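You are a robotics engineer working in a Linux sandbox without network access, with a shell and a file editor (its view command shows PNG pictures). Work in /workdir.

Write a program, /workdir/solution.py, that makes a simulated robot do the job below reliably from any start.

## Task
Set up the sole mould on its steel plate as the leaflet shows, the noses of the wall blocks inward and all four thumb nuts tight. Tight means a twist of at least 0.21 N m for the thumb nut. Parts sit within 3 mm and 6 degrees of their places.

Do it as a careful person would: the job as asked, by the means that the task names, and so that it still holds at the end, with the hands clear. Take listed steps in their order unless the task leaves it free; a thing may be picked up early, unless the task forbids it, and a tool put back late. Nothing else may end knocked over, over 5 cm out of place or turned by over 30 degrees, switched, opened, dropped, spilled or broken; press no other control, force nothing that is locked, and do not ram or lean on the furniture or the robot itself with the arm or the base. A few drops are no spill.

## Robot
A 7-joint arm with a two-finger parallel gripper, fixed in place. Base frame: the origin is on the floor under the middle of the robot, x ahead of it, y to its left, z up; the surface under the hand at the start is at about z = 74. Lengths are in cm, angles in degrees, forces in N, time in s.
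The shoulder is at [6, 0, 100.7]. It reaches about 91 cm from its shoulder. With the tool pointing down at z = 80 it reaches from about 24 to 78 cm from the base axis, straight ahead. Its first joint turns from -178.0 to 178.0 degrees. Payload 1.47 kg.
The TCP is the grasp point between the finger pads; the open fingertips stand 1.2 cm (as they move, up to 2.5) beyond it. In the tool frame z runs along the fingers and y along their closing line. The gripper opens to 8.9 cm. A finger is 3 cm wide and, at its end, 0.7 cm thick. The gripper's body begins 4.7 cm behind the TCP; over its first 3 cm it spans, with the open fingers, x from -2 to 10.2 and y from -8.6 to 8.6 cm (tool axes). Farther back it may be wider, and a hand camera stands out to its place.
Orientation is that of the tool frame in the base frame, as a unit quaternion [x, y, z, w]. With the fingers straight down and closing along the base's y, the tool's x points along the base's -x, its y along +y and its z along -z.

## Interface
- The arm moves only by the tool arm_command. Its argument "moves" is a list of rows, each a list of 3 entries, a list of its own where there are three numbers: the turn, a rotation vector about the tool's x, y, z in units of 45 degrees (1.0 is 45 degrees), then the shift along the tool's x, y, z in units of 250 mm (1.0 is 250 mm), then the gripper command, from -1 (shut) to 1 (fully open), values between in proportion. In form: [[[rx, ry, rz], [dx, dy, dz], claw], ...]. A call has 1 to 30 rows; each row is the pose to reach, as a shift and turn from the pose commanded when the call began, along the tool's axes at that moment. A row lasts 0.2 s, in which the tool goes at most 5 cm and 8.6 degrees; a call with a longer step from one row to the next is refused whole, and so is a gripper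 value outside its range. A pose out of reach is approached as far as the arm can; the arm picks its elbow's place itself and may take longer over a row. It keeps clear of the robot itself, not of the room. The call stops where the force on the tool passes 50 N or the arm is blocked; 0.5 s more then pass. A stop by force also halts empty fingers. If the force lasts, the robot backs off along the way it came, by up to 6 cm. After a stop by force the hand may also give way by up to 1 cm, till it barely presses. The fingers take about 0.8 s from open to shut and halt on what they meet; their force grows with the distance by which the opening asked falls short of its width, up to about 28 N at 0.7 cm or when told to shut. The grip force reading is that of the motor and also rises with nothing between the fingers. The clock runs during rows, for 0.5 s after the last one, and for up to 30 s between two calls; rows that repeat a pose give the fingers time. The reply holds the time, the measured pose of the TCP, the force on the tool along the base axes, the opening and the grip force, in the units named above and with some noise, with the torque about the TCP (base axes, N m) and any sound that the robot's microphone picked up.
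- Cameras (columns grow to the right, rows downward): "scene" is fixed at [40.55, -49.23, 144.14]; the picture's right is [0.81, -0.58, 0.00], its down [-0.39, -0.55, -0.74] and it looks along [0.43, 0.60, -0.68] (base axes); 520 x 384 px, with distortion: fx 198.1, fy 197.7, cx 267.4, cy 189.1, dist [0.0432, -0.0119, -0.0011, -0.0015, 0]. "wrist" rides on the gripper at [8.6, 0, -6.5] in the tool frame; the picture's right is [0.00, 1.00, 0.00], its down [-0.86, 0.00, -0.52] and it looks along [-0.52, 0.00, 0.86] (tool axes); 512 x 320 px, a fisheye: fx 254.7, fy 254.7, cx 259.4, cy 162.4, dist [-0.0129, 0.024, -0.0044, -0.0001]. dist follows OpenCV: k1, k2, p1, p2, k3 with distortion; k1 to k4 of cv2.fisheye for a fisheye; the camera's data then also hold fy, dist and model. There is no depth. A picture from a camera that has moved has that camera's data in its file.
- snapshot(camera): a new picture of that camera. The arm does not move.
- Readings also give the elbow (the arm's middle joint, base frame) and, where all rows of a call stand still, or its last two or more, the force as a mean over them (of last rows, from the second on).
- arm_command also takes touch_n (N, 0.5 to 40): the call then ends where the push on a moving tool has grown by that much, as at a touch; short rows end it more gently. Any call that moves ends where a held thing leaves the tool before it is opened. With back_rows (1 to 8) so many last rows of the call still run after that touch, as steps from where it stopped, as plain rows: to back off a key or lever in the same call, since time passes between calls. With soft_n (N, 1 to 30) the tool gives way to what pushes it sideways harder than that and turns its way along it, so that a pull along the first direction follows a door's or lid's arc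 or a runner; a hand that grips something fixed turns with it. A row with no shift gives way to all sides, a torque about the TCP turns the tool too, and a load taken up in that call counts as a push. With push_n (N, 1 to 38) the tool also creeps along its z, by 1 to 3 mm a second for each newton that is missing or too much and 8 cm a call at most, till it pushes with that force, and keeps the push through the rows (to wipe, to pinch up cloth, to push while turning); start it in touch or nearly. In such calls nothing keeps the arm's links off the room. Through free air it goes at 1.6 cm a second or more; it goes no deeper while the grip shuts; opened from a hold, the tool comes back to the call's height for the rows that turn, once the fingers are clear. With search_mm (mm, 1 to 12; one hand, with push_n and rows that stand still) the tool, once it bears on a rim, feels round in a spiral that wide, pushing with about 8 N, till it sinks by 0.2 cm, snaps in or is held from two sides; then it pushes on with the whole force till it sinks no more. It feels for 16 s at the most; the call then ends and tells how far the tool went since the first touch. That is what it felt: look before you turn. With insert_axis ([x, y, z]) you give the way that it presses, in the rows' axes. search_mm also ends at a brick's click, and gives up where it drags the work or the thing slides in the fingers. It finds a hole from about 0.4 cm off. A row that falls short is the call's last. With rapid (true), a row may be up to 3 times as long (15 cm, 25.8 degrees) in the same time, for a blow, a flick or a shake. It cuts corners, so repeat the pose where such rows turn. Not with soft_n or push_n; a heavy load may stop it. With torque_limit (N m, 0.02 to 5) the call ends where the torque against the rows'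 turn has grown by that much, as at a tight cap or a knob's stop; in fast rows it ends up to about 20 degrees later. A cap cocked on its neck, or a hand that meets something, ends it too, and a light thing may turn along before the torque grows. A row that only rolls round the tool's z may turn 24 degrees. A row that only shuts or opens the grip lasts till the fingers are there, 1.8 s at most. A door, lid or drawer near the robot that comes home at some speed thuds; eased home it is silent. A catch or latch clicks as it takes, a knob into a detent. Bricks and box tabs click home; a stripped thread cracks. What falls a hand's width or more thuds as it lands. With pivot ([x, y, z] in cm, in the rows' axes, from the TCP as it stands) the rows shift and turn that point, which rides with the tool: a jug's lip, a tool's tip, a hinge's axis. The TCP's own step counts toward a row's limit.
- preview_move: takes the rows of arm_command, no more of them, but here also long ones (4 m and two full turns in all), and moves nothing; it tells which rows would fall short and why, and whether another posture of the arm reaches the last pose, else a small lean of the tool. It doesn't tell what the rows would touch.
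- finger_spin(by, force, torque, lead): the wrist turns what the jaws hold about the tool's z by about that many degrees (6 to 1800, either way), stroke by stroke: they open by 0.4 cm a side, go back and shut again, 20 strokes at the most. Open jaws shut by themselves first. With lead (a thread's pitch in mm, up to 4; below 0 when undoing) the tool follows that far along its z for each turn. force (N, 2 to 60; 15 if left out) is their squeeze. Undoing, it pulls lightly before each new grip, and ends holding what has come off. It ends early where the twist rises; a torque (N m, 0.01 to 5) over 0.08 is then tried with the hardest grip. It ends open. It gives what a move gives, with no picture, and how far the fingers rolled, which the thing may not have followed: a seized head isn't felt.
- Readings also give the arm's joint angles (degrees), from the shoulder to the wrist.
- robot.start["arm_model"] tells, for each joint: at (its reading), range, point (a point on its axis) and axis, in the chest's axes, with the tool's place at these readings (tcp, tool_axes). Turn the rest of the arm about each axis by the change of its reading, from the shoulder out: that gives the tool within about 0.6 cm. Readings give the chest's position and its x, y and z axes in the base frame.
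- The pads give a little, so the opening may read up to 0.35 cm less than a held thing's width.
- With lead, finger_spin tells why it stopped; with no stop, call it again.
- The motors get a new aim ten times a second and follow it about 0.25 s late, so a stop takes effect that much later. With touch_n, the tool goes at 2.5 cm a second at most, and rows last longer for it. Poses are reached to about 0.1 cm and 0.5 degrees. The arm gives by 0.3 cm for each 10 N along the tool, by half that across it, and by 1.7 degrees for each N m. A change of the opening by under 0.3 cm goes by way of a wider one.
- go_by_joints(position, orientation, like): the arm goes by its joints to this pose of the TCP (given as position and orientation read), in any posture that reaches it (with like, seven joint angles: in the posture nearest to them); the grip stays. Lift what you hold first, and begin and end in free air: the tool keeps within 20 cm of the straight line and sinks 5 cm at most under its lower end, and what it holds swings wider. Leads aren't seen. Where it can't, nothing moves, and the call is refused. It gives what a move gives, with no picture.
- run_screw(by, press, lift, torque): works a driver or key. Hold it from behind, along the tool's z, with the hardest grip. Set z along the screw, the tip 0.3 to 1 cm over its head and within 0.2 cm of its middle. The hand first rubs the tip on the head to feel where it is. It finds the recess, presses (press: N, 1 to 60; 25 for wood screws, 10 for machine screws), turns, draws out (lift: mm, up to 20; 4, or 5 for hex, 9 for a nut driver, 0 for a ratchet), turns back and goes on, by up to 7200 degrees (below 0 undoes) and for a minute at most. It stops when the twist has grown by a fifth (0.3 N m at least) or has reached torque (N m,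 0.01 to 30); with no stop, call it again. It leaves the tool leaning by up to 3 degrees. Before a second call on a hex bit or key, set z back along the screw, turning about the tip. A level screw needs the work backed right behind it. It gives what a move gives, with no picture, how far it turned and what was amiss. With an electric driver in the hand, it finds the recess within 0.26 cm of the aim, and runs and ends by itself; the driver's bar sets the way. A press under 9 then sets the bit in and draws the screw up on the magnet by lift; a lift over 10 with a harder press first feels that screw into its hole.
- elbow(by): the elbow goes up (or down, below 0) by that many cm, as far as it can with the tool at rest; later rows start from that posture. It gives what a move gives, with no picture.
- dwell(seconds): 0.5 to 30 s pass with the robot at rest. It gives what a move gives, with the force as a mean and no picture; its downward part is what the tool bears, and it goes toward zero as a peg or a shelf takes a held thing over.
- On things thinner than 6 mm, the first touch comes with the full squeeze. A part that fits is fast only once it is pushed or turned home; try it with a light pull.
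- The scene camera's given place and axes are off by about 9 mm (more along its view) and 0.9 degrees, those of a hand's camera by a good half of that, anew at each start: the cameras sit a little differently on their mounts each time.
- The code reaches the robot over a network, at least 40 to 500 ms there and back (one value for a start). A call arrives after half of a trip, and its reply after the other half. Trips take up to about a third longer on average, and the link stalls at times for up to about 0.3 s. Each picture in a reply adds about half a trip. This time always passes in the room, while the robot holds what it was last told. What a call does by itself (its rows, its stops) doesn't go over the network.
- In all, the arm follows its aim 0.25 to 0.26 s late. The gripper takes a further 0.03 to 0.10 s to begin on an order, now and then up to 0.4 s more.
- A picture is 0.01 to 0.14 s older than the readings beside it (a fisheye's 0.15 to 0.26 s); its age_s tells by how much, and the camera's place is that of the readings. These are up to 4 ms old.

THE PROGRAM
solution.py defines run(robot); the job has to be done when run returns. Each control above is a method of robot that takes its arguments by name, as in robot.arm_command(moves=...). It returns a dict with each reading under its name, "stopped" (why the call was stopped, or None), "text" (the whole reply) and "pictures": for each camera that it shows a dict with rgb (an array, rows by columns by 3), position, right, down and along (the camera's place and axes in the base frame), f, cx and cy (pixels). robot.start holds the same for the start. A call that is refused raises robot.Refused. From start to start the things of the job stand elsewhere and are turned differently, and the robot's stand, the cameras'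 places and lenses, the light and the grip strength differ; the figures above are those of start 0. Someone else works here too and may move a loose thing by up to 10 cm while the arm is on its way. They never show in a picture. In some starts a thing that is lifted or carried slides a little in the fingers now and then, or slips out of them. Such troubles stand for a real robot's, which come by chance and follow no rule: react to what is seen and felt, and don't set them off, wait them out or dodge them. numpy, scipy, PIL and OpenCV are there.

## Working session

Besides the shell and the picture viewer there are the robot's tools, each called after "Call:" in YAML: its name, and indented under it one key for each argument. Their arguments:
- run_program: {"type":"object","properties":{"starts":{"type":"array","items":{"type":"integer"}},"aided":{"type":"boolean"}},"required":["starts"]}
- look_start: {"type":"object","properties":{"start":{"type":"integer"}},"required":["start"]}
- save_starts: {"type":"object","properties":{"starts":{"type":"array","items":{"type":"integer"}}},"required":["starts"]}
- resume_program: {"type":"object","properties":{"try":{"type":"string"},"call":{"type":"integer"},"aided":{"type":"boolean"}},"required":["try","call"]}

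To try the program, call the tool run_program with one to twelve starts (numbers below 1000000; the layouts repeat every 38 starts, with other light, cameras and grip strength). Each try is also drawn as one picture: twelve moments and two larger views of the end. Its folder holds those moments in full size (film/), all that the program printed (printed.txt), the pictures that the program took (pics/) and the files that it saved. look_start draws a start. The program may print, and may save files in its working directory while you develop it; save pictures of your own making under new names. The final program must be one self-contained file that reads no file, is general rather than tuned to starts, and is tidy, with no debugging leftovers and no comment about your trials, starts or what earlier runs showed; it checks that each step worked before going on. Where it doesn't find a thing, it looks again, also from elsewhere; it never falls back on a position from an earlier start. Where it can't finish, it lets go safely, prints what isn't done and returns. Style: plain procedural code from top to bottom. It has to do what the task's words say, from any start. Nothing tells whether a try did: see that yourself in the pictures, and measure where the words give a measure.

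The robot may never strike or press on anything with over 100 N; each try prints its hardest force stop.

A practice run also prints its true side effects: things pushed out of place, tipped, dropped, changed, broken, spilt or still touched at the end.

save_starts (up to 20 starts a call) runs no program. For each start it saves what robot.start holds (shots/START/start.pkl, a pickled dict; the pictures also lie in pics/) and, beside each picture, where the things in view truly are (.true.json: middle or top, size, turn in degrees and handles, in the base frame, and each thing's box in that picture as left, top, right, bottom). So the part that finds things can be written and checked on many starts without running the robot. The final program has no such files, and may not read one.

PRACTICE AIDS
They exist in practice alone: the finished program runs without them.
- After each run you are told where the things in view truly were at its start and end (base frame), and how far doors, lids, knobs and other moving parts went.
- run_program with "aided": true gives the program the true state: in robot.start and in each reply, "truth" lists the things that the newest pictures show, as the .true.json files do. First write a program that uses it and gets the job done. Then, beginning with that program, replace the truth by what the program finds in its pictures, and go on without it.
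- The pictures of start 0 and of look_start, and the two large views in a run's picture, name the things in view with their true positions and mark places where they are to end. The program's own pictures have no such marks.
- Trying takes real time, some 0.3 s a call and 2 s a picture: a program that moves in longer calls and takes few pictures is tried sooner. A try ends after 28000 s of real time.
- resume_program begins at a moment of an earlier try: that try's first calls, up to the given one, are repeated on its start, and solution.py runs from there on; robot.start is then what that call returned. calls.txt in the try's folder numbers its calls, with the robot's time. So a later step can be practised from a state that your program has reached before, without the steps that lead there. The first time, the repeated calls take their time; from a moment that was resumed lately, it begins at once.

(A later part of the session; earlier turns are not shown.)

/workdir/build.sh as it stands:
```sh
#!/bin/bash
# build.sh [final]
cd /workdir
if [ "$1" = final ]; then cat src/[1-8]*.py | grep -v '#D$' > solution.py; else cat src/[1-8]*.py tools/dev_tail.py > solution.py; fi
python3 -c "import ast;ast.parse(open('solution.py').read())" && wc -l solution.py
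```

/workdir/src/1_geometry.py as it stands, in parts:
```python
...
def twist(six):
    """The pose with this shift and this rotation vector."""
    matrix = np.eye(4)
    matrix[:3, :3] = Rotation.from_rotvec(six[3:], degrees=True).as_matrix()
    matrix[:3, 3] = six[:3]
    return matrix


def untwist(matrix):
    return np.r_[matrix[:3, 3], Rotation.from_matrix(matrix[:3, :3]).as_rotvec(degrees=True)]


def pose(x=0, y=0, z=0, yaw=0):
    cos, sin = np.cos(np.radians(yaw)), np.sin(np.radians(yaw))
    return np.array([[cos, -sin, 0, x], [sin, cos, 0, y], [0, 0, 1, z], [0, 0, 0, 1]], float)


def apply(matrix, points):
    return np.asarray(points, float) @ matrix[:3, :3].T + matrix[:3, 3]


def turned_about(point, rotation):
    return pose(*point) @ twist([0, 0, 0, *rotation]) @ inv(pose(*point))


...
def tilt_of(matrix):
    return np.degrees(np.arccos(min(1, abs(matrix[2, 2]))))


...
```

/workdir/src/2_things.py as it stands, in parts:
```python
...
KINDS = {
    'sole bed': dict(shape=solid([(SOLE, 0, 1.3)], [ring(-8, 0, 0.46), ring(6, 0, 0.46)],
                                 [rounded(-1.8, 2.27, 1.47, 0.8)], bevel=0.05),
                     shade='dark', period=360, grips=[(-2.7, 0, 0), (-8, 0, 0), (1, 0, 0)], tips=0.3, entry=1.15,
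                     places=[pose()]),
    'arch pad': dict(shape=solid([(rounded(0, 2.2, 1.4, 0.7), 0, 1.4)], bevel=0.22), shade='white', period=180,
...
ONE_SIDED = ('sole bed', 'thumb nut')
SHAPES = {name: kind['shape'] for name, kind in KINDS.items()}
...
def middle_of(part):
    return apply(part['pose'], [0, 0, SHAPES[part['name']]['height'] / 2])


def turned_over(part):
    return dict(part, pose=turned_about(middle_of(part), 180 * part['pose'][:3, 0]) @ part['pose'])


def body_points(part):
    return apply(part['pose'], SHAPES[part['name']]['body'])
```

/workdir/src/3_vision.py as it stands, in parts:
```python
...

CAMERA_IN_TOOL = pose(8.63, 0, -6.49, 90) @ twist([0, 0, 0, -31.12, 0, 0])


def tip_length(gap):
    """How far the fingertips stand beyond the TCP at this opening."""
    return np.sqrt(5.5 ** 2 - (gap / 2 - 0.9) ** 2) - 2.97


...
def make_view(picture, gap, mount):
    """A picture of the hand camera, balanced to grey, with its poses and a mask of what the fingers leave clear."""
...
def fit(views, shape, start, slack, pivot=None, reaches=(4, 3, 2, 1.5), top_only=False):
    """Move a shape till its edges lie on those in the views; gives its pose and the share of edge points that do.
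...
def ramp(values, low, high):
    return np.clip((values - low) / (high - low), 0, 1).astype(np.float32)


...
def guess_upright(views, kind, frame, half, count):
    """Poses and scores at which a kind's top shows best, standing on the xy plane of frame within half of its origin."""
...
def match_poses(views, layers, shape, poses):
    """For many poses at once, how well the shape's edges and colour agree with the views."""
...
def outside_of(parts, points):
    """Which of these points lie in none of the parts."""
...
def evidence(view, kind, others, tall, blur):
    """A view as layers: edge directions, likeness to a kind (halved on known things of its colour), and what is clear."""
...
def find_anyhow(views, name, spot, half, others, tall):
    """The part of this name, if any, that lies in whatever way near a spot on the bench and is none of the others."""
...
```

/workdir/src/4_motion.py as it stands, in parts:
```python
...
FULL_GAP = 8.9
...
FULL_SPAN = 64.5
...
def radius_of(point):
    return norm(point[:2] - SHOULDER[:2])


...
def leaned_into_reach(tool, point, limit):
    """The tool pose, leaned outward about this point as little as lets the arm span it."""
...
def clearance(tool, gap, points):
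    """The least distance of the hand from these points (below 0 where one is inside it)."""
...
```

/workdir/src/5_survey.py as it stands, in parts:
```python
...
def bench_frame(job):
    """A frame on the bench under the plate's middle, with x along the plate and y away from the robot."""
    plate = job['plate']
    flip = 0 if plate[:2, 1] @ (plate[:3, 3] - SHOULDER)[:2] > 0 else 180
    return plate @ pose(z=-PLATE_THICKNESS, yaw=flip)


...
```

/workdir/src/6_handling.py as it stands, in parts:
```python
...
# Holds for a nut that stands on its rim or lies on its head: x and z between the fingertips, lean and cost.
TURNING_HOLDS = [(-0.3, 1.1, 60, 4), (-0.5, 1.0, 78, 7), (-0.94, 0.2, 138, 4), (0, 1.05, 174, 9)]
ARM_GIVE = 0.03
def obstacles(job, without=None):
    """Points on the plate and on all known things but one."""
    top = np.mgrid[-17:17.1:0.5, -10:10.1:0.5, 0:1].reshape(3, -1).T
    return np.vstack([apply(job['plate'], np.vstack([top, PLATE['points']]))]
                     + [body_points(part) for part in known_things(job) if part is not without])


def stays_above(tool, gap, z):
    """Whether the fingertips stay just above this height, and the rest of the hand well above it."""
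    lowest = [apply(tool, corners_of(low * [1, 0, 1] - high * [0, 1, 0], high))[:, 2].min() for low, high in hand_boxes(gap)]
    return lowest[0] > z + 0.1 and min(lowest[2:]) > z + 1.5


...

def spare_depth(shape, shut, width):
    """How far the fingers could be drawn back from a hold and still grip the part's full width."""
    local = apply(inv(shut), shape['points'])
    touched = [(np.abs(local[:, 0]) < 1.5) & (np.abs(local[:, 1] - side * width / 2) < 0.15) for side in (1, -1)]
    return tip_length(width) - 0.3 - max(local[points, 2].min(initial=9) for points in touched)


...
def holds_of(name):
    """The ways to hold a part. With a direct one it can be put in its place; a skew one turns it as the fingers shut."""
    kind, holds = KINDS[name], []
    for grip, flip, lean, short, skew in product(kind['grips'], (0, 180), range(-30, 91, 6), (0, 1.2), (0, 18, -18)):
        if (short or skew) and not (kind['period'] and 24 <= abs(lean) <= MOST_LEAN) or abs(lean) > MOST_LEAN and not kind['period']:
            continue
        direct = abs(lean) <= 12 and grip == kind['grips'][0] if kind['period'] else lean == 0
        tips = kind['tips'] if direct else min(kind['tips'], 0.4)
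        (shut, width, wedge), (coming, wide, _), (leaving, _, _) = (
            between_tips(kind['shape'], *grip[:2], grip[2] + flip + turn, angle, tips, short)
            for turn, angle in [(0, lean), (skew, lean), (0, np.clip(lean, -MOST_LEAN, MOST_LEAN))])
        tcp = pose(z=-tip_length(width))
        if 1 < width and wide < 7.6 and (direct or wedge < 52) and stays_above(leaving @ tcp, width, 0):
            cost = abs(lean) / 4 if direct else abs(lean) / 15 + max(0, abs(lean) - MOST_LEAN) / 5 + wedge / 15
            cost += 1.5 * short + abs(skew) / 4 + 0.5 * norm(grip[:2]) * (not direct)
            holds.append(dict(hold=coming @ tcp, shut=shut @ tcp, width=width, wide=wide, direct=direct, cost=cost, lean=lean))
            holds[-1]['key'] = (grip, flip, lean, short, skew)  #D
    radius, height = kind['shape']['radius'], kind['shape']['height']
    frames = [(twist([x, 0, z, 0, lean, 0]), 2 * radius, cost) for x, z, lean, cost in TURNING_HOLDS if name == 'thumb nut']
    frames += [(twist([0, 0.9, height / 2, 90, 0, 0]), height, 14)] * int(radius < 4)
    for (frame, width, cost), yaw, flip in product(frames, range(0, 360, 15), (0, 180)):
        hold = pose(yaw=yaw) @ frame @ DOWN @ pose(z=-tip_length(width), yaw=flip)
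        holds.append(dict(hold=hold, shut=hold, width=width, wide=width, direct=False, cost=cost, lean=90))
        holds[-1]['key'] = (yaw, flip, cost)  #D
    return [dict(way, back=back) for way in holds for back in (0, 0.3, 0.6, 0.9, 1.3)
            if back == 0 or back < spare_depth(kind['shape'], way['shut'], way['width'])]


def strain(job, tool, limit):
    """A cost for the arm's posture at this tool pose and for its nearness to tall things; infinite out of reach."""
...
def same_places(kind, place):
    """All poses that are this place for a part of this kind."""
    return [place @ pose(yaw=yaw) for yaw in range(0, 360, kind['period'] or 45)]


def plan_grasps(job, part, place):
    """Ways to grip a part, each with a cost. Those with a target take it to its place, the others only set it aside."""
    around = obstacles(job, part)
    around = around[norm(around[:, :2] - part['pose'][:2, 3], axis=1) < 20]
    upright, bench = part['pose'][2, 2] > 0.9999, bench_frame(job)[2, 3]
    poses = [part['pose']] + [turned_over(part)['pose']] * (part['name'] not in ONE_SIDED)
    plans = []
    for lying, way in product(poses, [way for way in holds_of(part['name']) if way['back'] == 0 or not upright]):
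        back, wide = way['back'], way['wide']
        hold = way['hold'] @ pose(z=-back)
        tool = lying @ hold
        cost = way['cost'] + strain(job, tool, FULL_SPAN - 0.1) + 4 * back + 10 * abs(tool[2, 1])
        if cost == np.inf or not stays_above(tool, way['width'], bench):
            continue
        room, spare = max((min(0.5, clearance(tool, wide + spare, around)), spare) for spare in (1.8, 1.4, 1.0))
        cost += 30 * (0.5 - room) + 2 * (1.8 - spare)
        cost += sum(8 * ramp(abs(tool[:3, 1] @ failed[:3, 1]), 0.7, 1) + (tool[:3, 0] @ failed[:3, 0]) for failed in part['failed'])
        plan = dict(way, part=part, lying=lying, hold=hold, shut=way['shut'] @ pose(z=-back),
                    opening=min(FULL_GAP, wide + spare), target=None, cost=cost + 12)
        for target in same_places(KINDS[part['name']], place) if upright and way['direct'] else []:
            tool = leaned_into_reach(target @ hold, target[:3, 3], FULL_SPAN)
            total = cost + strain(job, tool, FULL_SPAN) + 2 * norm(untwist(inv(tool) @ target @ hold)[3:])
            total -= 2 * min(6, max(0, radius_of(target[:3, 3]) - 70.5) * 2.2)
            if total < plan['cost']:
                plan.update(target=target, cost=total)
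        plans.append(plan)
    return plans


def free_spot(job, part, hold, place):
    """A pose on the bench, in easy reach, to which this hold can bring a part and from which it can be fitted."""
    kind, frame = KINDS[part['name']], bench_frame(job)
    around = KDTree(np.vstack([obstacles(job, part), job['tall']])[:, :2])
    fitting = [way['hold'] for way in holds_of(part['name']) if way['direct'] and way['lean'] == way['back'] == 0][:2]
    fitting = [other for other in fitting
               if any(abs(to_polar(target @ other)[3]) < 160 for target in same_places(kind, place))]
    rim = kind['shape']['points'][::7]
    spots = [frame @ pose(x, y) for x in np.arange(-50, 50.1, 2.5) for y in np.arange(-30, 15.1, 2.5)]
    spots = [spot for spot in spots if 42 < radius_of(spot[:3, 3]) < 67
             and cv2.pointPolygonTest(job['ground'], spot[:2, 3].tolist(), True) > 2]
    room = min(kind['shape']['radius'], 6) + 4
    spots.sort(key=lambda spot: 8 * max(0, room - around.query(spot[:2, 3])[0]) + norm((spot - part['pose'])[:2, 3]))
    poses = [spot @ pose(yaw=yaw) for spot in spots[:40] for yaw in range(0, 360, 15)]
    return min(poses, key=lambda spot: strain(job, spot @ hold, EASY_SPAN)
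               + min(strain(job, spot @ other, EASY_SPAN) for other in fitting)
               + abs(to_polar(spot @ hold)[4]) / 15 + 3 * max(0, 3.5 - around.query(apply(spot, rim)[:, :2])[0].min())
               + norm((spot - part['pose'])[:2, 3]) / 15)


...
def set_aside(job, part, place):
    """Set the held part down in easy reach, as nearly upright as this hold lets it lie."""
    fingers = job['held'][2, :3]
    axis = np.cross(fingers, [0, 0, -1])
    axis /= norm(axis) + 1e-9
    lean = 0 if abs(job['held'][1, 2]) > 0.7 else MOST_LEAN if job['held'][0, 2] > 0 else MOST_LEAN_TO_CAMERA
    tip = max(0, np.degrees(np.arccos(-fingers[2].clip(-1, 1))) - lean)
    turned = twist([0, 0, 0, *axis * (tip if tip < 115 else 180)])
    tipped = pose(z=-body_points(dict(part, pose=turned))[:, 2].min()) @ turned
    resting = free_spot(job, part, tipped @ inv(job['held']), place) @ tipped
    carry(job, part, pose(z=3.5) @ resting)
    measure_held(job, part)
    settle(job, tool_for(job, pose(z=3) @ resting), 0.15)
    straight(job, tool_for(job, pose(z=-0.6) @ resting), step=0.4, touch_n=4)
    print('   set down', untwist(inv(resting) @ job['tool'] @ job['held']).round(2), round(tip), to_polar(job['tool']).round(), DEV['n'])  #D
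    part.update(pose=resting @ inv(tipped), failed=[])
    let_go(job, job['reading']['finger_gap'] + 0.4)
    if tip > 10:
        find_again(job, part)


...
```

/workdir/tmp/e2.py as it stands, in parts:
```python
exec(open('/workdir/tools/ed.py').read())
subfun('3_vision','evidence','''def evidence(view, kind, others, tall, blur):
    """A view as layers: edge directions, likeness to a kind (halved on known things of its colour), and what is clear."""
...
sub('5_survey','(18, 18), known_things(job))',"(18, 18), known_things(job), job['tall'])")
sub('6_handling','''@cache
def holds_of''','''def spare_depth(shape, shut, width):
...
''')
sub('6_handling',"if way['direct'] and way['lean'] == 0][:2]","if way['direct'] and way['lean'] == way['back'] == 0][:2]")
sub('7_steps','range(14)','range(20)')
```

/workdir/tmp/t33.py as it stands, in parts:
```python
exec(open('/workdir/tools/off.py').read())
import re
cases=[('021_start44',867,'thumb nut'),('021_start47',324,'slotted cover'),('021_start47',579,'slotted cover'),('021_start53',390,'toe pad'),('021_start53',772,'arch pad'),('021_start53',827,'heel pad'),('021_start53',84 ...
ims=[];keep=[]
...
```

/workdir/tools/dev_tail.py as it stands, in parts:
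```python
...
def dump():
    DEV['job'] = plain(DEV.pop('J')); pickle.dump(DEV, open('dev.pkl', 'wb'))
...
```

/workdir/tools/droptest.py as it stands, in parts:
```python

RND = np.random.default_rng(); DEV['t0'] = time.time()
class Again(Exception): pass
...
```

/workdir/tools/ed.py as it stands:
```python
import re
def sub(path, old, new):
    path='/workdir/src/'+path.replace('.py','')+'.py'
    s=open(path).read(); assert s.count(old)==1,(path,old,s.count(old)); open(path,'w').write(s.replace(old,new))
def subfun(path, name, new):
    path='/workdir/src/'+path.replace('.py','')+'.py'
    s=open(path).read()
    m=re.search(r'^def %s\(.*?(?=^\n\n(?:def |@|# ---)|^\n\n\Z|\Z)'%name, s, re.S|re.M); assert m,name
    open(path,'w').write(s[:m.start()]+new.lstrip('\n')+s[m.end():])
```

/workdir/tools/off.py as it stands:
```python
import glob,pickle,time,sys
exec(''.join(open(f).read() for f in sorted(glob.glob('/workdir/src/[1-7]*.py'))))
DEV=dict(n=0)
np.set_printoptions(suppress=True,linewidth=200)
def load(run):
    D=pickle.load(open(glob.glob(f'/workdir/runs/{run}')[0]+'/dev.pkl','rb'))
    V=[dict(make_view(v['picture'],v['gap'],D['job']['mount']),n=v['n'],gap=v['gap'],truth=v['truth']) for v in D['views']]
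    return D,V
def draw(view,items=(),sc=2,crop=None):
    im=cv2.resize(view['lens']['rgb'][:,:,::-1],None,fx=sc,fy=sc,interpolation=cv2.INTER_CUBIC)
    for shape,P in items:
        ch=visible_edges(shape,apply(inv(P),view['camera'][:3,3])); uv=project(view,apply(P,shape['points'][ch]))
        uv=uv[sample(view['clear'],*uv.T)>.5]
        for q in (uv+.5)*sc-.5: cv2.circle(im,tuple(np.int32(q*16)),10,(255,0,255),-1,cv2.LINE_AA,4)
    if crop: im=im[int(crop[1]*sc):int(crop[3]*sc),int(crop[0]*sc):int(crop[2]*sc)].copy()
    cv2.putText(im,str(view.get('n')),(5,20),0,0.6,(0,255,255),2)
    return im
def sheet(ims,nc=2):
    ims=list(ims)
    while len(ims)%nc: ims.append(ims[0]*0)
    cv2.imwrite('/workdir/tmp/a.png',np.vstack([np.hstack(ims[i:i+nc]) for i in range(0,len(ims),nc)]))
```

View /workdir/tmp/a.png

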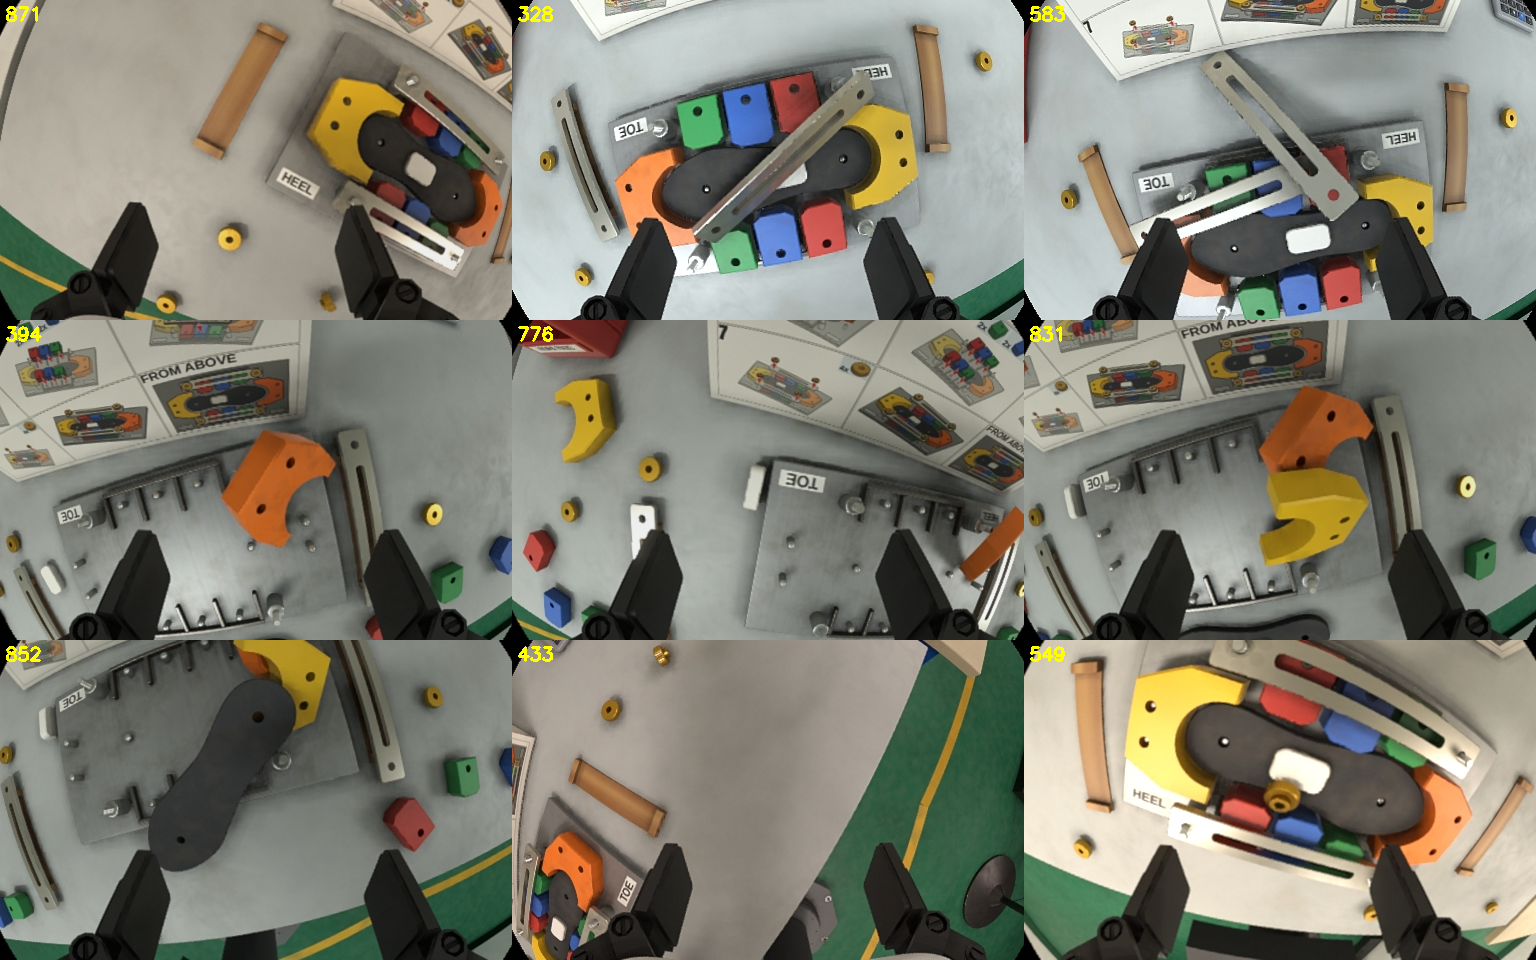

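```bash
cd /workdir && cat > tmp/mkbench.py <<'E'
exec(open('/workdir/tools/off.py').read())
import re,os
os.makedirs('/workdir/tmp/bench',exist_ok=True)
for f in sorted(glob.glob('/workdir/runs/02[0-9]_*/dev.pkl')):
    run=f.split('/')[-2]; D=pickle.load(open(f,'rb'))
    text=open(f.replace('dev.pkl','log.txt')).read()
    for m in re.finditer(r'INJECT (.*?) (\d+) real.*?\n(.*?)(?=\n[A-Za-z=])',text,re.S):
        name,n,body=m[1],int(m[2]),m[3]
        k1=0
        for l in body.split('\n'):
            if 'FIND' in l: k1+=1
            if 'ANYHOW' in l: break
        if k1!=3: continue
        vs=[v for v in D['views'] if v['n']>n][:3]
        job=D['points'][max(k for k in D['points'] if k<=n)]
        others=[p for p in job['loose'] if p['name']!=name]+job['placed']+job['rests']
        V=make_view(vs[0]['picture'],vs[0]['gap'],vs[0]['mount']); spot=apply(V['given'],[0,0,28]); spot[2]=bench_frame(job)[2,3]
        ts=[t for v in vs for t in v['truth'] or [] if t['name']==name and all(norm(middle_of(o)-t['centre'])>1 for o in others if o['name']==name) and max(abs(np.array(t['centre'])-spot)[:2])<16]
        if not ts: continue
        t=ts[-1]
        if min(t['tilt'],180-t['tilt'])<3 and t['centre'][2]<75.6 and name!='thumb nut': continue
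        pickle.dump(dict(name=name,views=vs,others=others,tall=job['tall'],spot=spot,truth=t),open(f'/workdir/tmp/bench/{run[:3]}_{run[9:]}_{n}.pkl','wb'))
        print(run[9:],n,name[:3],t['tilt'],end='; ')
E
python3 tmp/mkbench.py; cat > tmp/bench.py <<'E'
exec(open('/workdir/tools/off.py').read())
import io,contextlib
from multiprocessing import Pool
cv2.setNumThreads(1)
if len(sys.argv)>2: exec(open(sys.argv[2]).read())
def one(f):
    c=pickle.load(open(f,'rb'))
    if sys.argv[1]=='big' and SHAPES[c['name']]['radius']<4 and c['name']!='arch pad': return None
    V=[make_view(v['picture'],v['gap'],v['mount']) for v in c['views']]
    t=time.process_time()
    with contextlib.redirect_stdout(io.StringIO()): r=find_anyhow(V,c['name'],c['spot'],(16,16),c['others'],c['tall'])
    T=c['truth']; tag=f.split('/')[-1][2:-4]+c['name'][:3]+str(T['tilt'])
    if not r: return tag,False,'none',time.process_time()-t
    e=norm(middle_of(r[0])-T['centre']); tl=np.degrees(np.arccos(r[0]['pose'][2,2].clip(-1,1)))
    dt=abs(tl-T['tilt']) if c['name'] in ONE_SIDED else min(abs(tl-T['tilt']),abs(180-tl-T['tilt']))
    return tag,e<0.5 and dt<8,'e%.1f dt%.0f s%.2f'%(e,dt,r[0]['support']),time.process_time()-t
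with Pool(2) as p: R=[r for r in p.map(one,sorted(glob.glob('/workdir/tmp/bench/*.pkl')),1) if r]
print(sum(r[1] for r in R),'of',len(R),'time',round(np.mean([r[3] for r in R]),1),[(r[0],r[2]) for r in R if not r[1]])
E
echo; export OMP_NUM_THREADS=1 OPENBLAS_NUM_THREADS=1; python3 tmp/bench.py all
```

```text
39 160 gre 48; 39 213 gre 15; 39 404 blu 174; 39 453 blu 175; 39 579 gre 76; 39 708 gre 90; 39 776 gre 90; 39 933 thu 0; 39 1062 thu 90; 42 203 gre 90; 42 348 red 0; 42 400 red 90; 42 631 thu 0; 46 156 thu 180; 46 375 thu 0; 46 481 gre 180; 46 530 gre 180; 46 610 red 163; 46 746 gre 180; 46 794 gre 90; 46 924 thu 0; 46 981 thu 90; 46 1052 thu 54; 51 222 thu 180; 51 569 thu 180; 44 801 thu 90; 44 1140 thu 180; 44 1291 thu 180; 47 300 slo 0; 47 324 slo 45; 47 361 slo 4; 47 448 slo 4; 47 511 slo 45; 47 535 slo 0; 47 579 slo 0; 52 406 thu 156; 52 545 thu 156; 53 56 arc 0; 53 91 arc 0; 53 178 arc 137; 53 282 arc 180; 53 314 arc 180; 53 390 toe 45; 53 531 arc 145; 53 615 arc 180; 53 698 arc 0; 53 772 arc 90; 53 827 hee 48; 53 848 sol 157; 55 466 thu 180; 55 651 thu 42; 55 754 thu 90; 55 821 thu 0; 
43 of 53 time 13.4 [('0_39_579gre76', 'e20.8 dt22 s0.67'), ('0_39_933thu0', 'e19.1 dt67 s0.74'), ('1_47_324slo45', 'none'), ('1_47_361slo4', 'e8.0 dt1 s0.71'), ('1_47_511slo45', 'e9.8 dt44 s0.94'), ('1_47_535slo0', 'e10.1 dt18 s0.90'), ('1_47_579slo0', 'none'), ('1_53_390toe45', 'none'), ('1_53_772arc90', 'e0.8 dt19 s0.62'), ('1_53_827hee48', 'none')]
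```

```bash
cd /workdir && python3 - <<'E'
s=open('/workdir/tmp/bench.py').read()
s=s.replace("T=c['truth']; tag","T=c['truth']\n    if r: T=min([t for v in c['views'] for t in v['truth'] or [] if t['name']==c['name']],key=lambda t:norm(middle_of(r[0])-t['centre']))\n    tag")
open('/workdir/tmp/bench.py','w').write(s)
E
cat > tmp/v1.py <<'E'
import os
STAGES=eval(os.environ.get('ST','[(4, 150, (0.8, 0.6)), (2.5, 60, (0.5, 0.4, 0.3, 0.2)), (1.2, 30, (0.15, 0.1, 0.06))]')); N=int(os.environ.get('N',150)); SEED=int(os.environ.get('SEED',0))
def jittered(poses, shape, count, shift, swing, random):
    """Count copies of each pose; all but the first are shifted and swung at random, by about so many cm at their ends."""
    middle = np.array([0, 0, shape['height'] / 2])
    x, y, z = np.abs(shape['points'] - middle).max(0)
    changes = np.tile(np.eye(4), (len(poses) * count, 1, 1))
    turns = random.normal(0, swing, (len(changes), 3)) / [max(y, z), max(x, z), max(x, y)]
    changes[:, :3, :3] = Rotation.from_rotvec(turns).as_matrix()
    changes[:, :3, 3] = middle - changes[:, :3, :3] @ middle + random.normal(0, shift, (len(changes), 3))
    changes[::count] = np.eye(4)
    return np.repeat(poses, count, 0) @ changes

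def find_anyhow(views, name, spot, half, others, tall):
    kind, random = KINDS[name], np.random.default_rng(SEED)
    shape = kind['shape']
    middle = np.array([0, 0, shape['height'] / 2])

    def merits(poses):
        return match_poses(views, layers, shape, poses) * outside_of(others, poses[:, :3, :3] @ middle + poses[:, :3, 3])

    seeds = np.array([guess for view in views[:3] for z in (0, 1.6, 3.2, 4.8)
                      for guess, _ in guess_upright([view], kind, pose(*spot) @ pose(z=z), half, 2 + 2 * len(kind['places']))])
    poses = np.concatenate([jittered(seeds, shape, 30, 0.4, 0.7, random), jittered(seeds, shape, N, min(1, shape['radius'] / 4), 2.4, random)])
    for blur, keep, spreads in STAGES:
        layers = [evidence(view, kind, others, tall, blur) for view in views]
        poses = poses[np.argsort(-merits(poses))[:keep]]
        for spread in spreads:
            trials = jittered(poses, shape, 30, spread * 0.7, spread, random)
            scores = merits(trials).reshape(-1, 30)
            poses = trials[30 * np.arange(len(poses)) + scores.argmax(1)]
    starts = list(poses[np.argsort(-scores.max(1))[:8]])
    starts = starts[:4] + [starts[0] @ turned_about(middle, turn) for turn in [(0, 0, 180), (0, 0, 90), (0, 0, -90), (180, 0, 0)]]
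    fits = [fit(views, shape, start, [0.5, 0.5, 0.5, 10, 10, 10 * bool(kind['period'])]) for start in starts]
    poses, support = (np.array(column) for column in zip(*fits))
    scores = merits(poses)
    best = int(np.argmax(scores * support))
    if scores[best] < 0.3 or support[best] < 0.5:
        return []
    part = dict(name=name, pose=poses[best], support=support[best], score=scores[best], failed=[])
    return [turned_over(part) if poses[best, 2, 2] < 0 and name not in ONE_SIDED else part]
E
export OMP_NUM_THREADS=1 OPENBLAS_NUM_THREADS=1; python3 tmp/bench.py big tmp/v1.py;  ST='[(2.5, 150, (0.8, 0.6, 0.5)), (2, 50, (0.5, 0.4, 0.3, 0.2)), (1.2, 30, (0.15, 0.1, 0.06))]' N=300 python3 tmp/bench.py big tmp/v1.py
```

```text
10 of 19 time 16.2 [('1_47_300slo0', 'none'), ('1_47_324slo45', 'e10.0 dt25 s0.59'), ('1_47_361slo4', 'e9.8 dt64 s0.57'), ('1_47_448slo4', 'e15.2 dt65 s0.58'), ('1_47_511slo0', 'e10.2 dt83 s0.53'), ('1_47_535slo0', 'e7.2 dt82 s0.54'), ('1_47_579slo0', 'none'), ('1_53_531arc145', 'e0.5 dt22 s0.69'), ('1_53_772arc90', 'e0.8 dt19 s0.63')]
10 of 19 time 16.4 [('1_47_300slo0', 'none'), ('1_47_324slo45', 'e8.9 dt29 s0.56'), ('1_47_361slo4', 'e9.7 dt67 s0.57'), ('1_47_448slo4', 'e8.3 dt65 s0.67'), ('1_47_511slo45', 'e6.3 dt31 s0.60'), ('1_47_535slo0', 'e7.3 dt82 s0.54'), ('1_47_579slo0', 'none'), ('1_53_531arc145', 'e0.5 dt22 s0.69'), ('1_53_772arc90', 'e0.8 dt19 s0.62')]
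```

```bash
cd /workdir && cat > tmp/v1.py <<'E'
import os
STAGES=eval(os.environ.get('ST','[(3, 80, (0.6, 0.5, 0.4, 0.3)), (1.2, 30, (0.2, 0.12, 0.07))]')); N=int(os.environ.get('N',150)); SEED=int(os.environ.get('SEED',0)); PR=float(os.environ.get('PR',0.5))
def jittered(poses, shape, count, shift, swing, random):
    """Count copies of each pose; all but the first are shifted and swung at random, by about so many cm at their ends."""
    middle = np.array([0, 0, shape['height'] / 2])
    x, y, z = np.maximum(np.abs(shape['points'] - middle).max(0), shape['radius'] / 2)
    changes = np.tile(np.eye(4), (len(poses) * count, 1, 1))
    turns = random.normal(0, swing, (len(changes), 3)) / [max(y, z), max(x, z), max(x, y)]
    changes[:, :3, :3] = Rotation.from_rotvec(turns).as_matrix()
    changes[:, :3, 3] = middle - changes[:, :3, :3] @ middle + random.normal(0, shift, (len(changes), 3))
    changes[::count] = np.eye(4)
    return np.repeat(poses, count, 0) @ changes

def find_anyhow(views, name, spot, half, others, tall):
    kind, random = KINDS[name], np.random.default_rng(SEED)
    shape = kind['shape']
    middle = np.array([0, 0, shape['height'] / 2])
    layers = {blur: [evidence(view, kind, others, tall, blur) for view in views] for blur, _, _ in STAGES}

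    def merits(poses, blur):
        flat = 1 - PR * (1 - np.abs(poses[:, 2, 2])) * (shape['radius'] > 8)
        return match_poses(views, layers[blur], shape, poses) * outside_of(others, poses[:, :3, :3] @ middle + poses[:, :3, 3]) * flat

    seeds = np.array([guess for view in views[:3] for z in (0, 1.6, 3.2, 4.8)
                      for guess, _ in guess_upright([view], kind, pose(*spot) @ pose(z=z), half, 2 + 2 * len(kind['places']))])
    starts = []
    for count, shift, swing in [(30, 0.4, 0.7), (N, min(1, shape['radius'] / 4), 2.4)]:
        poses = jittered(seeds, shape, count, shift, swing, random)
        for blur, keep, spreads in STAGES:
            poses = poses[np.argsort(-merits(poses, blur))[:keep]]
            for spread in spreads:
                trials = jittered(poses, shape, 30, spread * 0.7, spread, random)
                scores = merits(trials, blur).reshape(-1, 30)
                poses = trials[30 * np.arange(len(poses)) + scores.argmax(1)]
        poses = poses[np.argsort(-scores.max(1))]
        starts += [*poses[:3]] + [poses[0] @ turned_about(middle, turn) for turn in [(0, 0, 180), (0, 0, 90), (0, 0, -90), (180, 0, 0)]]
    fits = [fit(views, shape, start, [0.5, 0.5, 0.5, 10, 10, 10 * bool(kind['period'])]) for start in starts]
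    poses, support = (np.array(column) for column in zip(*fits))
    scores = merits(poses, blur)
    best = int(np.argmax(scores * support))
    if scores[best] < 0.3 or support[best] < 0.5:
        return []
    part = dict(name=name, pose=poses[best], support=support[best], score=scores[best], failed=[])
    return [turned_over(part) if poses[best, 2, 2] < 0 and name not in ONE_SIDED else part]
E
export OMP_NUM_THREADS=1 OPENBLAS_NUM_THREADS=1; python3 tmp/bench.py big tmp/v1.py;  SEED=1 PR=0.25 python3 tmp/bench.py big tmp/v1.py
```

```text
16 of 19 time 18.5 [('1_47_324slo45', 'e8.6 dt19 s0.56'), ('1_53_531arc145', 'e0.5 dt22 s0.70'), ('1_53_772arc90', 'e0.8 dt19 s0.62')]
16 of 19 time 20.7 [('1_47_324slo45', 'e8.8 dt29 s0.52'), ('1_53_531arc145', 'e0.5 dt22 s0.69'), ('1_53_772arc90', 'e0.8 dt19 s0.63')]
```

```bash
cd /workdir && export OMP_NUM_THREADS=1 OPENBLAS_NUM_THREADS=1; SEED=2 PR=0 timeout 570 python3 tmp/bench.py all tmp/v1.py
```

```text
(no output)
```

```bash
cd /workdir && export OMP_NUM_THREADS=1 OPENBLAS_NUM_THREADS=1; pkill -f bench.py; cat > tmp/prof.py <<'E'
exec(open('/workdir/tools/off.py').read()); exec(open('/workdir/tmp/v1.py').read())
import cProfile,pstats
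c=pickle.load(open('/workdir/tmp/bench/021_55_754.pkl','rb')); V=[make_view(v['picture'],v['gap'],v['mount']) for v in c['views']]
p=cProfile.Profile(); p.runcall(find_anyhow,V,c['name'],c['spot'],(16,16),c['others'],c['tall'])
s=pstats.Stats(p); s.sort_stats('cumtime').print_stats(14)
E
python3 tmp/prof.py | grep -E "^ +[0-9]" | cut -c1-130
```

```text
         238990 function calls (238988 primitive calls) in 13.146 seconds
        1    0.008    0.008   13.146   13.146 <string>:14(find_anyhow)
       19    0.036    0.002    9.917    0.522 <string>:20(merits)
       19    1.745    0.092    9.743    0.513 <string>:498(match_poses)
     2319    1.971    0.001    5.068    0.002 <string>:252(project)
      225    1.570    0.007    3.092    0.014 <string>:291(facing_edges)
     4765    1.824    0.000    1.828    0.000 <string>:49(apply)
     3556    1.688    0.000    1.688    0.000 {method 'reduce' of 'numpy.ufunc' objects}
     2181    0.008    0.000    1.485    0.001 {method 'sum' of 'numpy.ndarray' objects}
       12    0.026    0.002    1.419    0.118 <string>:463(guess_upright)
       14    0.064    0.005    1.042    0.074 <string>:335(fit)
        6    0.068    0.011    0.706    0.118 <string>:537(evidence)
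      794    0.145    0.000    0.673    0.001 <string>:244(sample)
```

```bash
cd /workdir && cat > tmp/e3.py <<'E'
exec(open('/workdir/tools/ed.py').read())
subfun('3_vision','jittered','''def jittered(poses, shape, count, shift, swing, random):
    """Count copies of each pose; all but the first are shifted at random, and swung so that their ends move by about swing."""
    middle = np.array([0, 0, shape['height'] / 2])
    x, y, z = np.maximum(np.abs(shape['points'] - middle).max(0), shape['radius'] / 2)
    changes = np.tile(np.eye(4), (len(poses) * count, 1, 1))
    turns = random.normal(0, swing, (len(changes), 3)) / [max(y, z), max(x, z), max(x, y)]
    changes[:, :3, :3] = Rotation.from_rotvec(turns).as_matrix()
    changes[:, :3, 3] = middle - changes[:, :3, :3] @ middle + random.normal(0, shift, (len(changes), 3))
    changes[::count] = np.eye(4)
    return np.repeat(poses, count, 0) @ changes
''')
subfun('3_vision','find_anyhow','''def find_anyhow(views, name, spot, half, others, tall):
    """The part of this name, if any, that lies in whatever way near a spot on the bench and is none of the others."""
    kind, shape, random = KINDS[name], SHAPES[name], np.random.default_rng(len(views[0]['image'].sum(2).argmax(0).cumsum()))
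    middle = np.array([0, 0, shape['height'] / 2])
    coarse, fine = ([evidence(view, kind, others, tall, blur) for view in views] for blur in (3, 1.2))

    def merits(poses, layers):
        return match_poses(views, layers, shape, poses) * outside_of(others, poses[:, :3, :3] @ middle + poses[:, :3, 3])

    seeds = np.array([guess for view in views for z in (0, 1.6, 3.2, 4.8)
                      for guess, _ in guess_upright([view], kind, pose(*spot) @ pose(z=z), half, 2 + 2 * len(kind['places']))])
    starts = []
    for count, shift, swing in [(30, 0.4, 0.7), (150, min(1, shape['radius'] / 4), 2.4)]:
        poses = jittered(seeds, shape, count, shift, swing, random)
        for layers, keep, spreads in [(coarse, 80, (0.6, 0.5, 0.4, 0.3)), (fine, 30, (0.2, 0.12, 0.07))]:
            poses = poses[np.argsort(-merits(poses, layers))[:keep]]
            for spread in spreads:
                trials = jittered(poses, shape, 30, 0.7 * spread, spread, random)
                poses = trials[30 * np.arange(len(poses)) + merits(trials, layers).reshape(-1, 30).argmax(1)]
        poses = poses[np.argsort(-merits(poses, fine))]
        starts += [*poses[:3], *(poses[0] @ turned_about(middle, turn) for turn in LOOK_ALIKE_TURNS)]
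    fits = [fit(views, shape, start, [0.5, 0.5, 0.5, 10, 10, 10 * bool(kind['period'])]) for start in starts]
    poses, support = (np.array(column) for column in zip(*fits))
    scores = merits(poses, fine)
    best = int(np.argmax(scores * support))
    print('   ANYHOW', name, untwist(poses[best]).round(1), 'tilt', round(tilt_of(poses[best])), round(scores[best], 2), round(support[best], 2), best)  #D
    if scores[best] < 0.3 or support[best] < 0.45:
        return []
    part = dict(name=name, pose=poses[best], support=support[best], score=scores[best], failed=[])
    return [turned_over(part) if poses[best, 2, 2] < 0 and name not in ONE_SIDED else part]
'''.replace("np.random.default_rng(len(views[0]['image'].sum(2).argmax(0).cumsum()))","np.random.default_rng()"))
sub('3_vision',"twist([0, 0, 0, -31.12, 0, 0])\n","twist([0, 0, 0, -31.12, 0, 0])\nLOOK_ALIKE_TURNS = [(0, 0, 180), (0, 0, 90), (0, 0, -90), (180, 0, 0)]\n")

subfun('6_handling','spare_depth','''def leeway(shape, shut, width):
    """The shifts, sideways and back, by which a hold may be moved and still grip the part's full width."""
    local = apply(inv(shut), shape['points'])
    sides = [local[np.abs(local[:, 1] - side * width / 2) < 0.15] for side in (1, -1)]
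    return [(aside, back) for aside, back in product((0, 0.9, -0.9), (0, 0.3, 0.6, 0.9, 1.3))
            if aside == back == 0 or all(np.any((np.abs(side[:, 0] - aside) < 1.2) & (side[:, 2] < tip_length(width) - back - 0.3))
                                         for side in sides)]
''')
sub('6_handling','''    return [dict(way, back=back) for way in holds for back in (0, 0.3, 0.6, 0.9, 1.3)
            if back == 0 or back < spare_depth(kind['shape'], way['shut'], way['width'])]
''','''    return [dict(way, leeway=leeway(kind['shape'], way['shut'], way['width'])) for way in holds]
''')
sub('6_handling',"if way['direct'] and way['lean'] == way['back'] == 0][:2]","if way['direct'] and way['lean'] == 0][:2]")
subfun('6_handling', 'plan_grasps', '''def feasible_holds(job, part):
    """The holds that the arm can take on a part as it lies, with their costs so far; some take it as turned over."""
    upright, bench = part['pose'][2, 2] > 0.9999, bench_frame(job)[2, 3]
    poses = [part['pose']] + [turned_over(part)['pose']] * (part['name'] not in ONE_SIDED)
    holds = []
    for lying, way in product(poses, holds_of(part['name'])):
        tool = lying @ way['hold']
        cost = way['cost'] + strain(job, tool, FULL_SPAN - 0.1) + 10 * abs(tool[2, 1])
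        if cost == np.inf:
            continue
        cost += sum(8 * ramp(abs(tool[:3, 1] @ tried[:3, 1]), 0.7, 1) + tool[:3, 0] @ tried[:3, 0] for tried in part['failed'])
        for aside, back in way['leeway'][:1 if upright else None]:
            shift = pose(aside, 0, -back)
            if stays_above(tool @ shift, way['width'], bench):
                holds.append(dict(way, lying=lying, hold=way['hold'] @ shift, shut=way['shut'] @ shift,
                                  direct=way['direct'] and upright, cost=cost + 5 * abs(aside) + 4 * back))
    return holds


def plan_grasps(job, part, place):
    """Ways to grip a part, each with a cost. Those with a target take it to its place, the others only set it aside."""
    around = obstacles(job, part)
    around = around[norm(around[:, :2] - part['pose'][:2, 3], axis=1) < 20]
    around = around[around[:, 2] > body_points(part)[:, 2].min() - 1]
    plans = []
    for way in feasible_holds(job, part):
        hold, wide = way['hold'], way['wide']
        room, spare = max((min(0.5, clearance(way['lying'] @ hold, wide + spare, around)), spare) for spare in (1.8, 1.4, 1.0))
        cost = way['cost'] + 30 * (0.5 - room) + 2 * (1.8 - spare)
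        plan = dict(way, part=part, opening=min(FULL_GAP, wide + spare), target=None, cost=cost + 12)
        for target in same_places(KINDS[part['name']], place) if way['direct'] else []:
            tool = leaned_into_reach(target @ hold, target[:3, 3], FULL_SPAN)
            total = cost + strain(job, tool, FULL_SPAN) + 2 * norm(untwist(inv(tool) @ target @ hold)[3:])
            total -= 2 * min(6, max(0, radius_of(target[:3, 3]) - 70.5) * 2.2)
            if total < plan['cost']:
                plan.update(target=target, cost=total)
        plans.append(plan)
    return plans
''')
E
python3 tmp/e3.py && ./build.sh && cat > tmp/t34.py <<'E'
exec(open('/workdir/tools/off.py').read())
def true_offset(*a): return ''
D=pickle.load(open('/workdir/runs/021_start52/dev.pkl','rb'))
job=D['points'][1152]
part=[p for p in job['loose'] if p['name']=='thumb nut'][0]; part['failed']=[]
print((inv(job['plate'])@part['pose']).round(2), apply(inv(job['plate']),middle_of(part)).round(2))
t=time.time(); plans=sorted(plan_grasps(job,part,job['plate']@job['to do'][0][1]),key=lambda p:p['cost']); print(time.time()-t,len(plans))
around=obstacles(job,part)
for p in plans[:6]:
    tool=p['lying']@p['hold']; print(p['key'],round(p['cost'],1),round(tilt_of(tool)),(inv(job['plate'])@tool)[:3,1:3].T.round(2).tolist(),round(clearance(tool,p['opening'],around),2),p['opening'])
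E
python3 tmp/t34.py; grep -A28 "INJECT thumb nut 545" runs/021_start52/log.txt | grep -E "grasp|GRIP|fetch|held|STOP" | cut -c1-200
```

```text
1489 solution.py
[[ 0.81 -0.58  0.04 -2.53]
 [-0.54 -0.74  0.4  -2.91]
 [-0.2  -0.35 -0.92  2.8 ]
 [ 0.    0.    0.    1.  ]] [-2.5  -2.61  2.11]
3.5283827781677246 45
(240, 0, 4) 38.0 18 [[0.99, -0.1, -0.0], [-0.04, -0.31, -0.95]] -0.19 4.5
(240, 180, 4) 39.0 18 [[-0.99, 0.1, 0.0], [-0.04, -0.31, -0.95]] -0.19 4.5
(240, 0, 4) 42.5 18 [[0.99, -0.1, -0.0], [-0.04, -0.31, -0.95]] -0.19 4.5
(240, 0, 4) 43.4 18 [[0.99, -0.1, -0.0], [-0.04, -0.31, -0.95]] -0.41 4.5
(240, 180, 4) 43.5 18 [[-0.99, 0.1, 0.0], [-0.04, -0.31, -0.95]] -0.19 4.5
(255, 0, 4) 43.7 20 [[0.94, -0.33, -0.11], [-0.21, -0.27, -0.94]] -0.39 4.5
thumb nut [52.9 12.5 78.3] r 48.5 tilt 26 (150, 0, 4) 30.2 fetch 565
   at grasp [ 0.03  0.   -0.07 -0.12  0.06 -0.21] None
   NO GRIP True 0.01 2.7
thumb nut [52.7 12.5 78.2] r 48.3 tilt 25 (300, 0, 4) 46.1 fetch 593
```

```bash
cd /workdir && python3 - <<'E'
exec(open('/workdir/tools/ed.py').read())
sub('6_handling',"(-0.94, 0.2, 138, 4), (0, 1.05, 174, 9)]","(-0.44, 1.2, 118, 15), (-0.94, 0.2, 138, 4), (-0.83, 0.88, 156, 11),\n                 (0, 1.05, 174, 9)]")
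sub('6_handling',"side * width / 2) < 0.15]","side * width / 2) < 0.05]")
sub('6_handling',"tip if tip < 115 else 180","tip if tip < 109 else 180")
E
./build.sh; python3 tmp/t34.py; cat > tmp/t35.py <<'E'
exec(open('/workdir/tools/off.py').read())
for name in ('thumb nut','red wall block','slotted cover','heel pad', 'arch pad'):
    seen={}
    for w in holds_of(name):
        k=(w['key'][2],len(w['key'])) if len(w['key'])==3 else (w['key'][2],w['key'][0] if name!='thumb nut' else 0)
        if len(w['key'])==3 and name=='thumb nut': k=(round(np.degrees(np.arccos(-w['hold'][2,2]))),w['key'][2])
        if len(w['key'])==3 or k[0] in (0,30,90) and w['key'][3:]==(0,0): seen.setdefault(k,(len(w['leeway']),max(b for a,b in w['leeway'])))
    print(name,seen)
E
python3 tmp/t35.py; export OMP_NUM_THREADS=1 OPENBLAS_NUM_THREADS=1; (python3 tmp/bench.py all > tmp/bench.out 2>&1 &)
```

```text
1490 solution.py
[[ 0.81 -0.58  0.04 -2.53]
 [-0.54 -0.74  0.4  -2.91]
 [-0.2  -0.35 -0.92  2.8 ]
 [ 0.    0.    0.    1.  ]] [-2.5  -2.61  2.11]
8.311362028121948 118
(240, 0, 4) 43.4 18 [[0.99, -0.1, -0.0], [-0.04, -0.31, -0.95]] -0.41 4.5
(255, 0, 4) 43.7 20 [[0.94, -0.33, -0.11], [-0.21, -0.27, -0.94]] -0.39 4.5
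(225, 0, 4) 44.0 20 [[0.99, 0.14, 0.1], [0.14, -0.31, -0.94]] -0.37 4.1
(210, 0, 4) 44.2 24 [[0.91, 0.37, 0.2], [0.31, -0.26, -0.91]] -0.37 4.5
(255, 180, 4) 44.4 20 [[-0.94, 0.33, 0.11], [-0.21, -0.27, -0.94]] -0.39 4.5
(240, 180, 4) 44.5 18 [[-0.99, 0.1, 0.0], [-0.04, -0.31, -0.95]] -0.41 4.5
thumb nut {(0, 0): (9, 0.6), (30, 0): (4, 0.3), (60, 4): (3, 0), (78, 7): (6, 0.3), (118, 15): (6, 0.3), (138, 4): (2, 0), (156, 11): (4, 0.3), (174, 9): (3, 0), (90, 14): (15, 1.3)}
red wall block {(0, (0, 0, 90)): (9, 0.6), (30, (0, 0, 90)): (15, 1.3), (90, (0, 0, 90)): (15, 1.3), (0, (0.3, 0, 0)): (15, 1.3), (30, (0.3, 0, 0)): (15, 1.3), (90, (0.3, 0, 0)): (15, 1.3), (14, 3): (8, 0.9)}
slotted cover {(0, (0, 0, 0)): (3, 0), (30, (0, 0, 0)): (4, 0.6), (90, (0, 0, 0)): (10, 1.3), (0, (4, 0, 0)): (3, 0), (30, (4, 0, 0)): (4, 0.6), (90, (4, 0, 0)): (10, 1.3), (0, (-4, 0, 0)): (3, 0), (30, (-4, 0, 0)): (4, 0.6), (90, (-4, 0, 0)): (10, 1.3)}
heel pad {(0, (-1.5, 0, 90)): (7, 0.6), (30, (-1.5, 0, 90)): (8, 1.3), (0, (3.4, 4, 0)): (6, 1.3), (30, (3.4, 4, 0)): (4, 0.6), (90, (3.4, 4, 0)): (1, 0), (0, (3.4, -4, 0)): (6, 1.3), (30, (3.4, -4, 0)): (4, 0.6), (90, (3.4, -4, 0)): (1, 0), (0, (0.9, 3.8, 32)): (6, 1.3), (30, (0.9, 3.8, 32)): (4, 0.6), (90, (0.9, 3.8, 32)): (1, 0), (0, (0.9, -3.8, -32)): (6, 1.3), (30, (0.9, -3.8, -32)): (4, 0.6), (90, (0.9, -3.8, -32)): (1, 0)}
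arch pad {(0, (0, 0, 0)): (3, 0), (30, (0, 0, 0)): (6, 0.9), (90, (0, 0, 0)): (10, 1.3), (0, (0, 0, 90)): (6, 0.3), (30, (0, 0, 90)): (4, 0.3), (90, (0, 0, 90)): (10, 1.3), (14, 3): (1, 0)}
```

```bash
cd /workdir && ls && cat tmp/bench.out | tail -50; ps aux | grep bench | head; wc -l src/*.py tools/*.py; cat build.sh
```

```text
build.sh
pics
runs
shots
solution.py
src
src_015
src_017
start0
tmp
tools
agent     6128  0.0  0.0   4320  2652 ?        S    03:30   0:00 grep bench
   135 src/1_geometry.py
    87 src/2_things.py
   449 src/3_vision.py
   193 src/4_motion.py
   154 src/5_survey.py
   287 src/6_handling.py
   135 src/7_steps.py
    64 tools/base.py
    30 tools/cont.py
   134 tools/core.py
    50 tools/dev_tail.py
    72 tools/droptest.py
    17 tools/dsum.py
     9 tools/ed.py
    24 tools/inject.py
     5 tools/log.py
    11 tools/mont.py
    21 tools/off.py
     6 tools/pics.py
     9 tools/show.py
    25 tools/vis.py
  1917 total
#!/bin/bash
# build.sh [final]
cd /workdir
if [ "$1" = final ]; then cat src/[1-8]*.py | grep -v '#D$' > solution.py; else cat src/[1-8]*.py tools/dev_tail.py > solution.py; fi
python3 -c "import ast;ast.parse(open('solution.py').read())" && wc -l solution.py
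```

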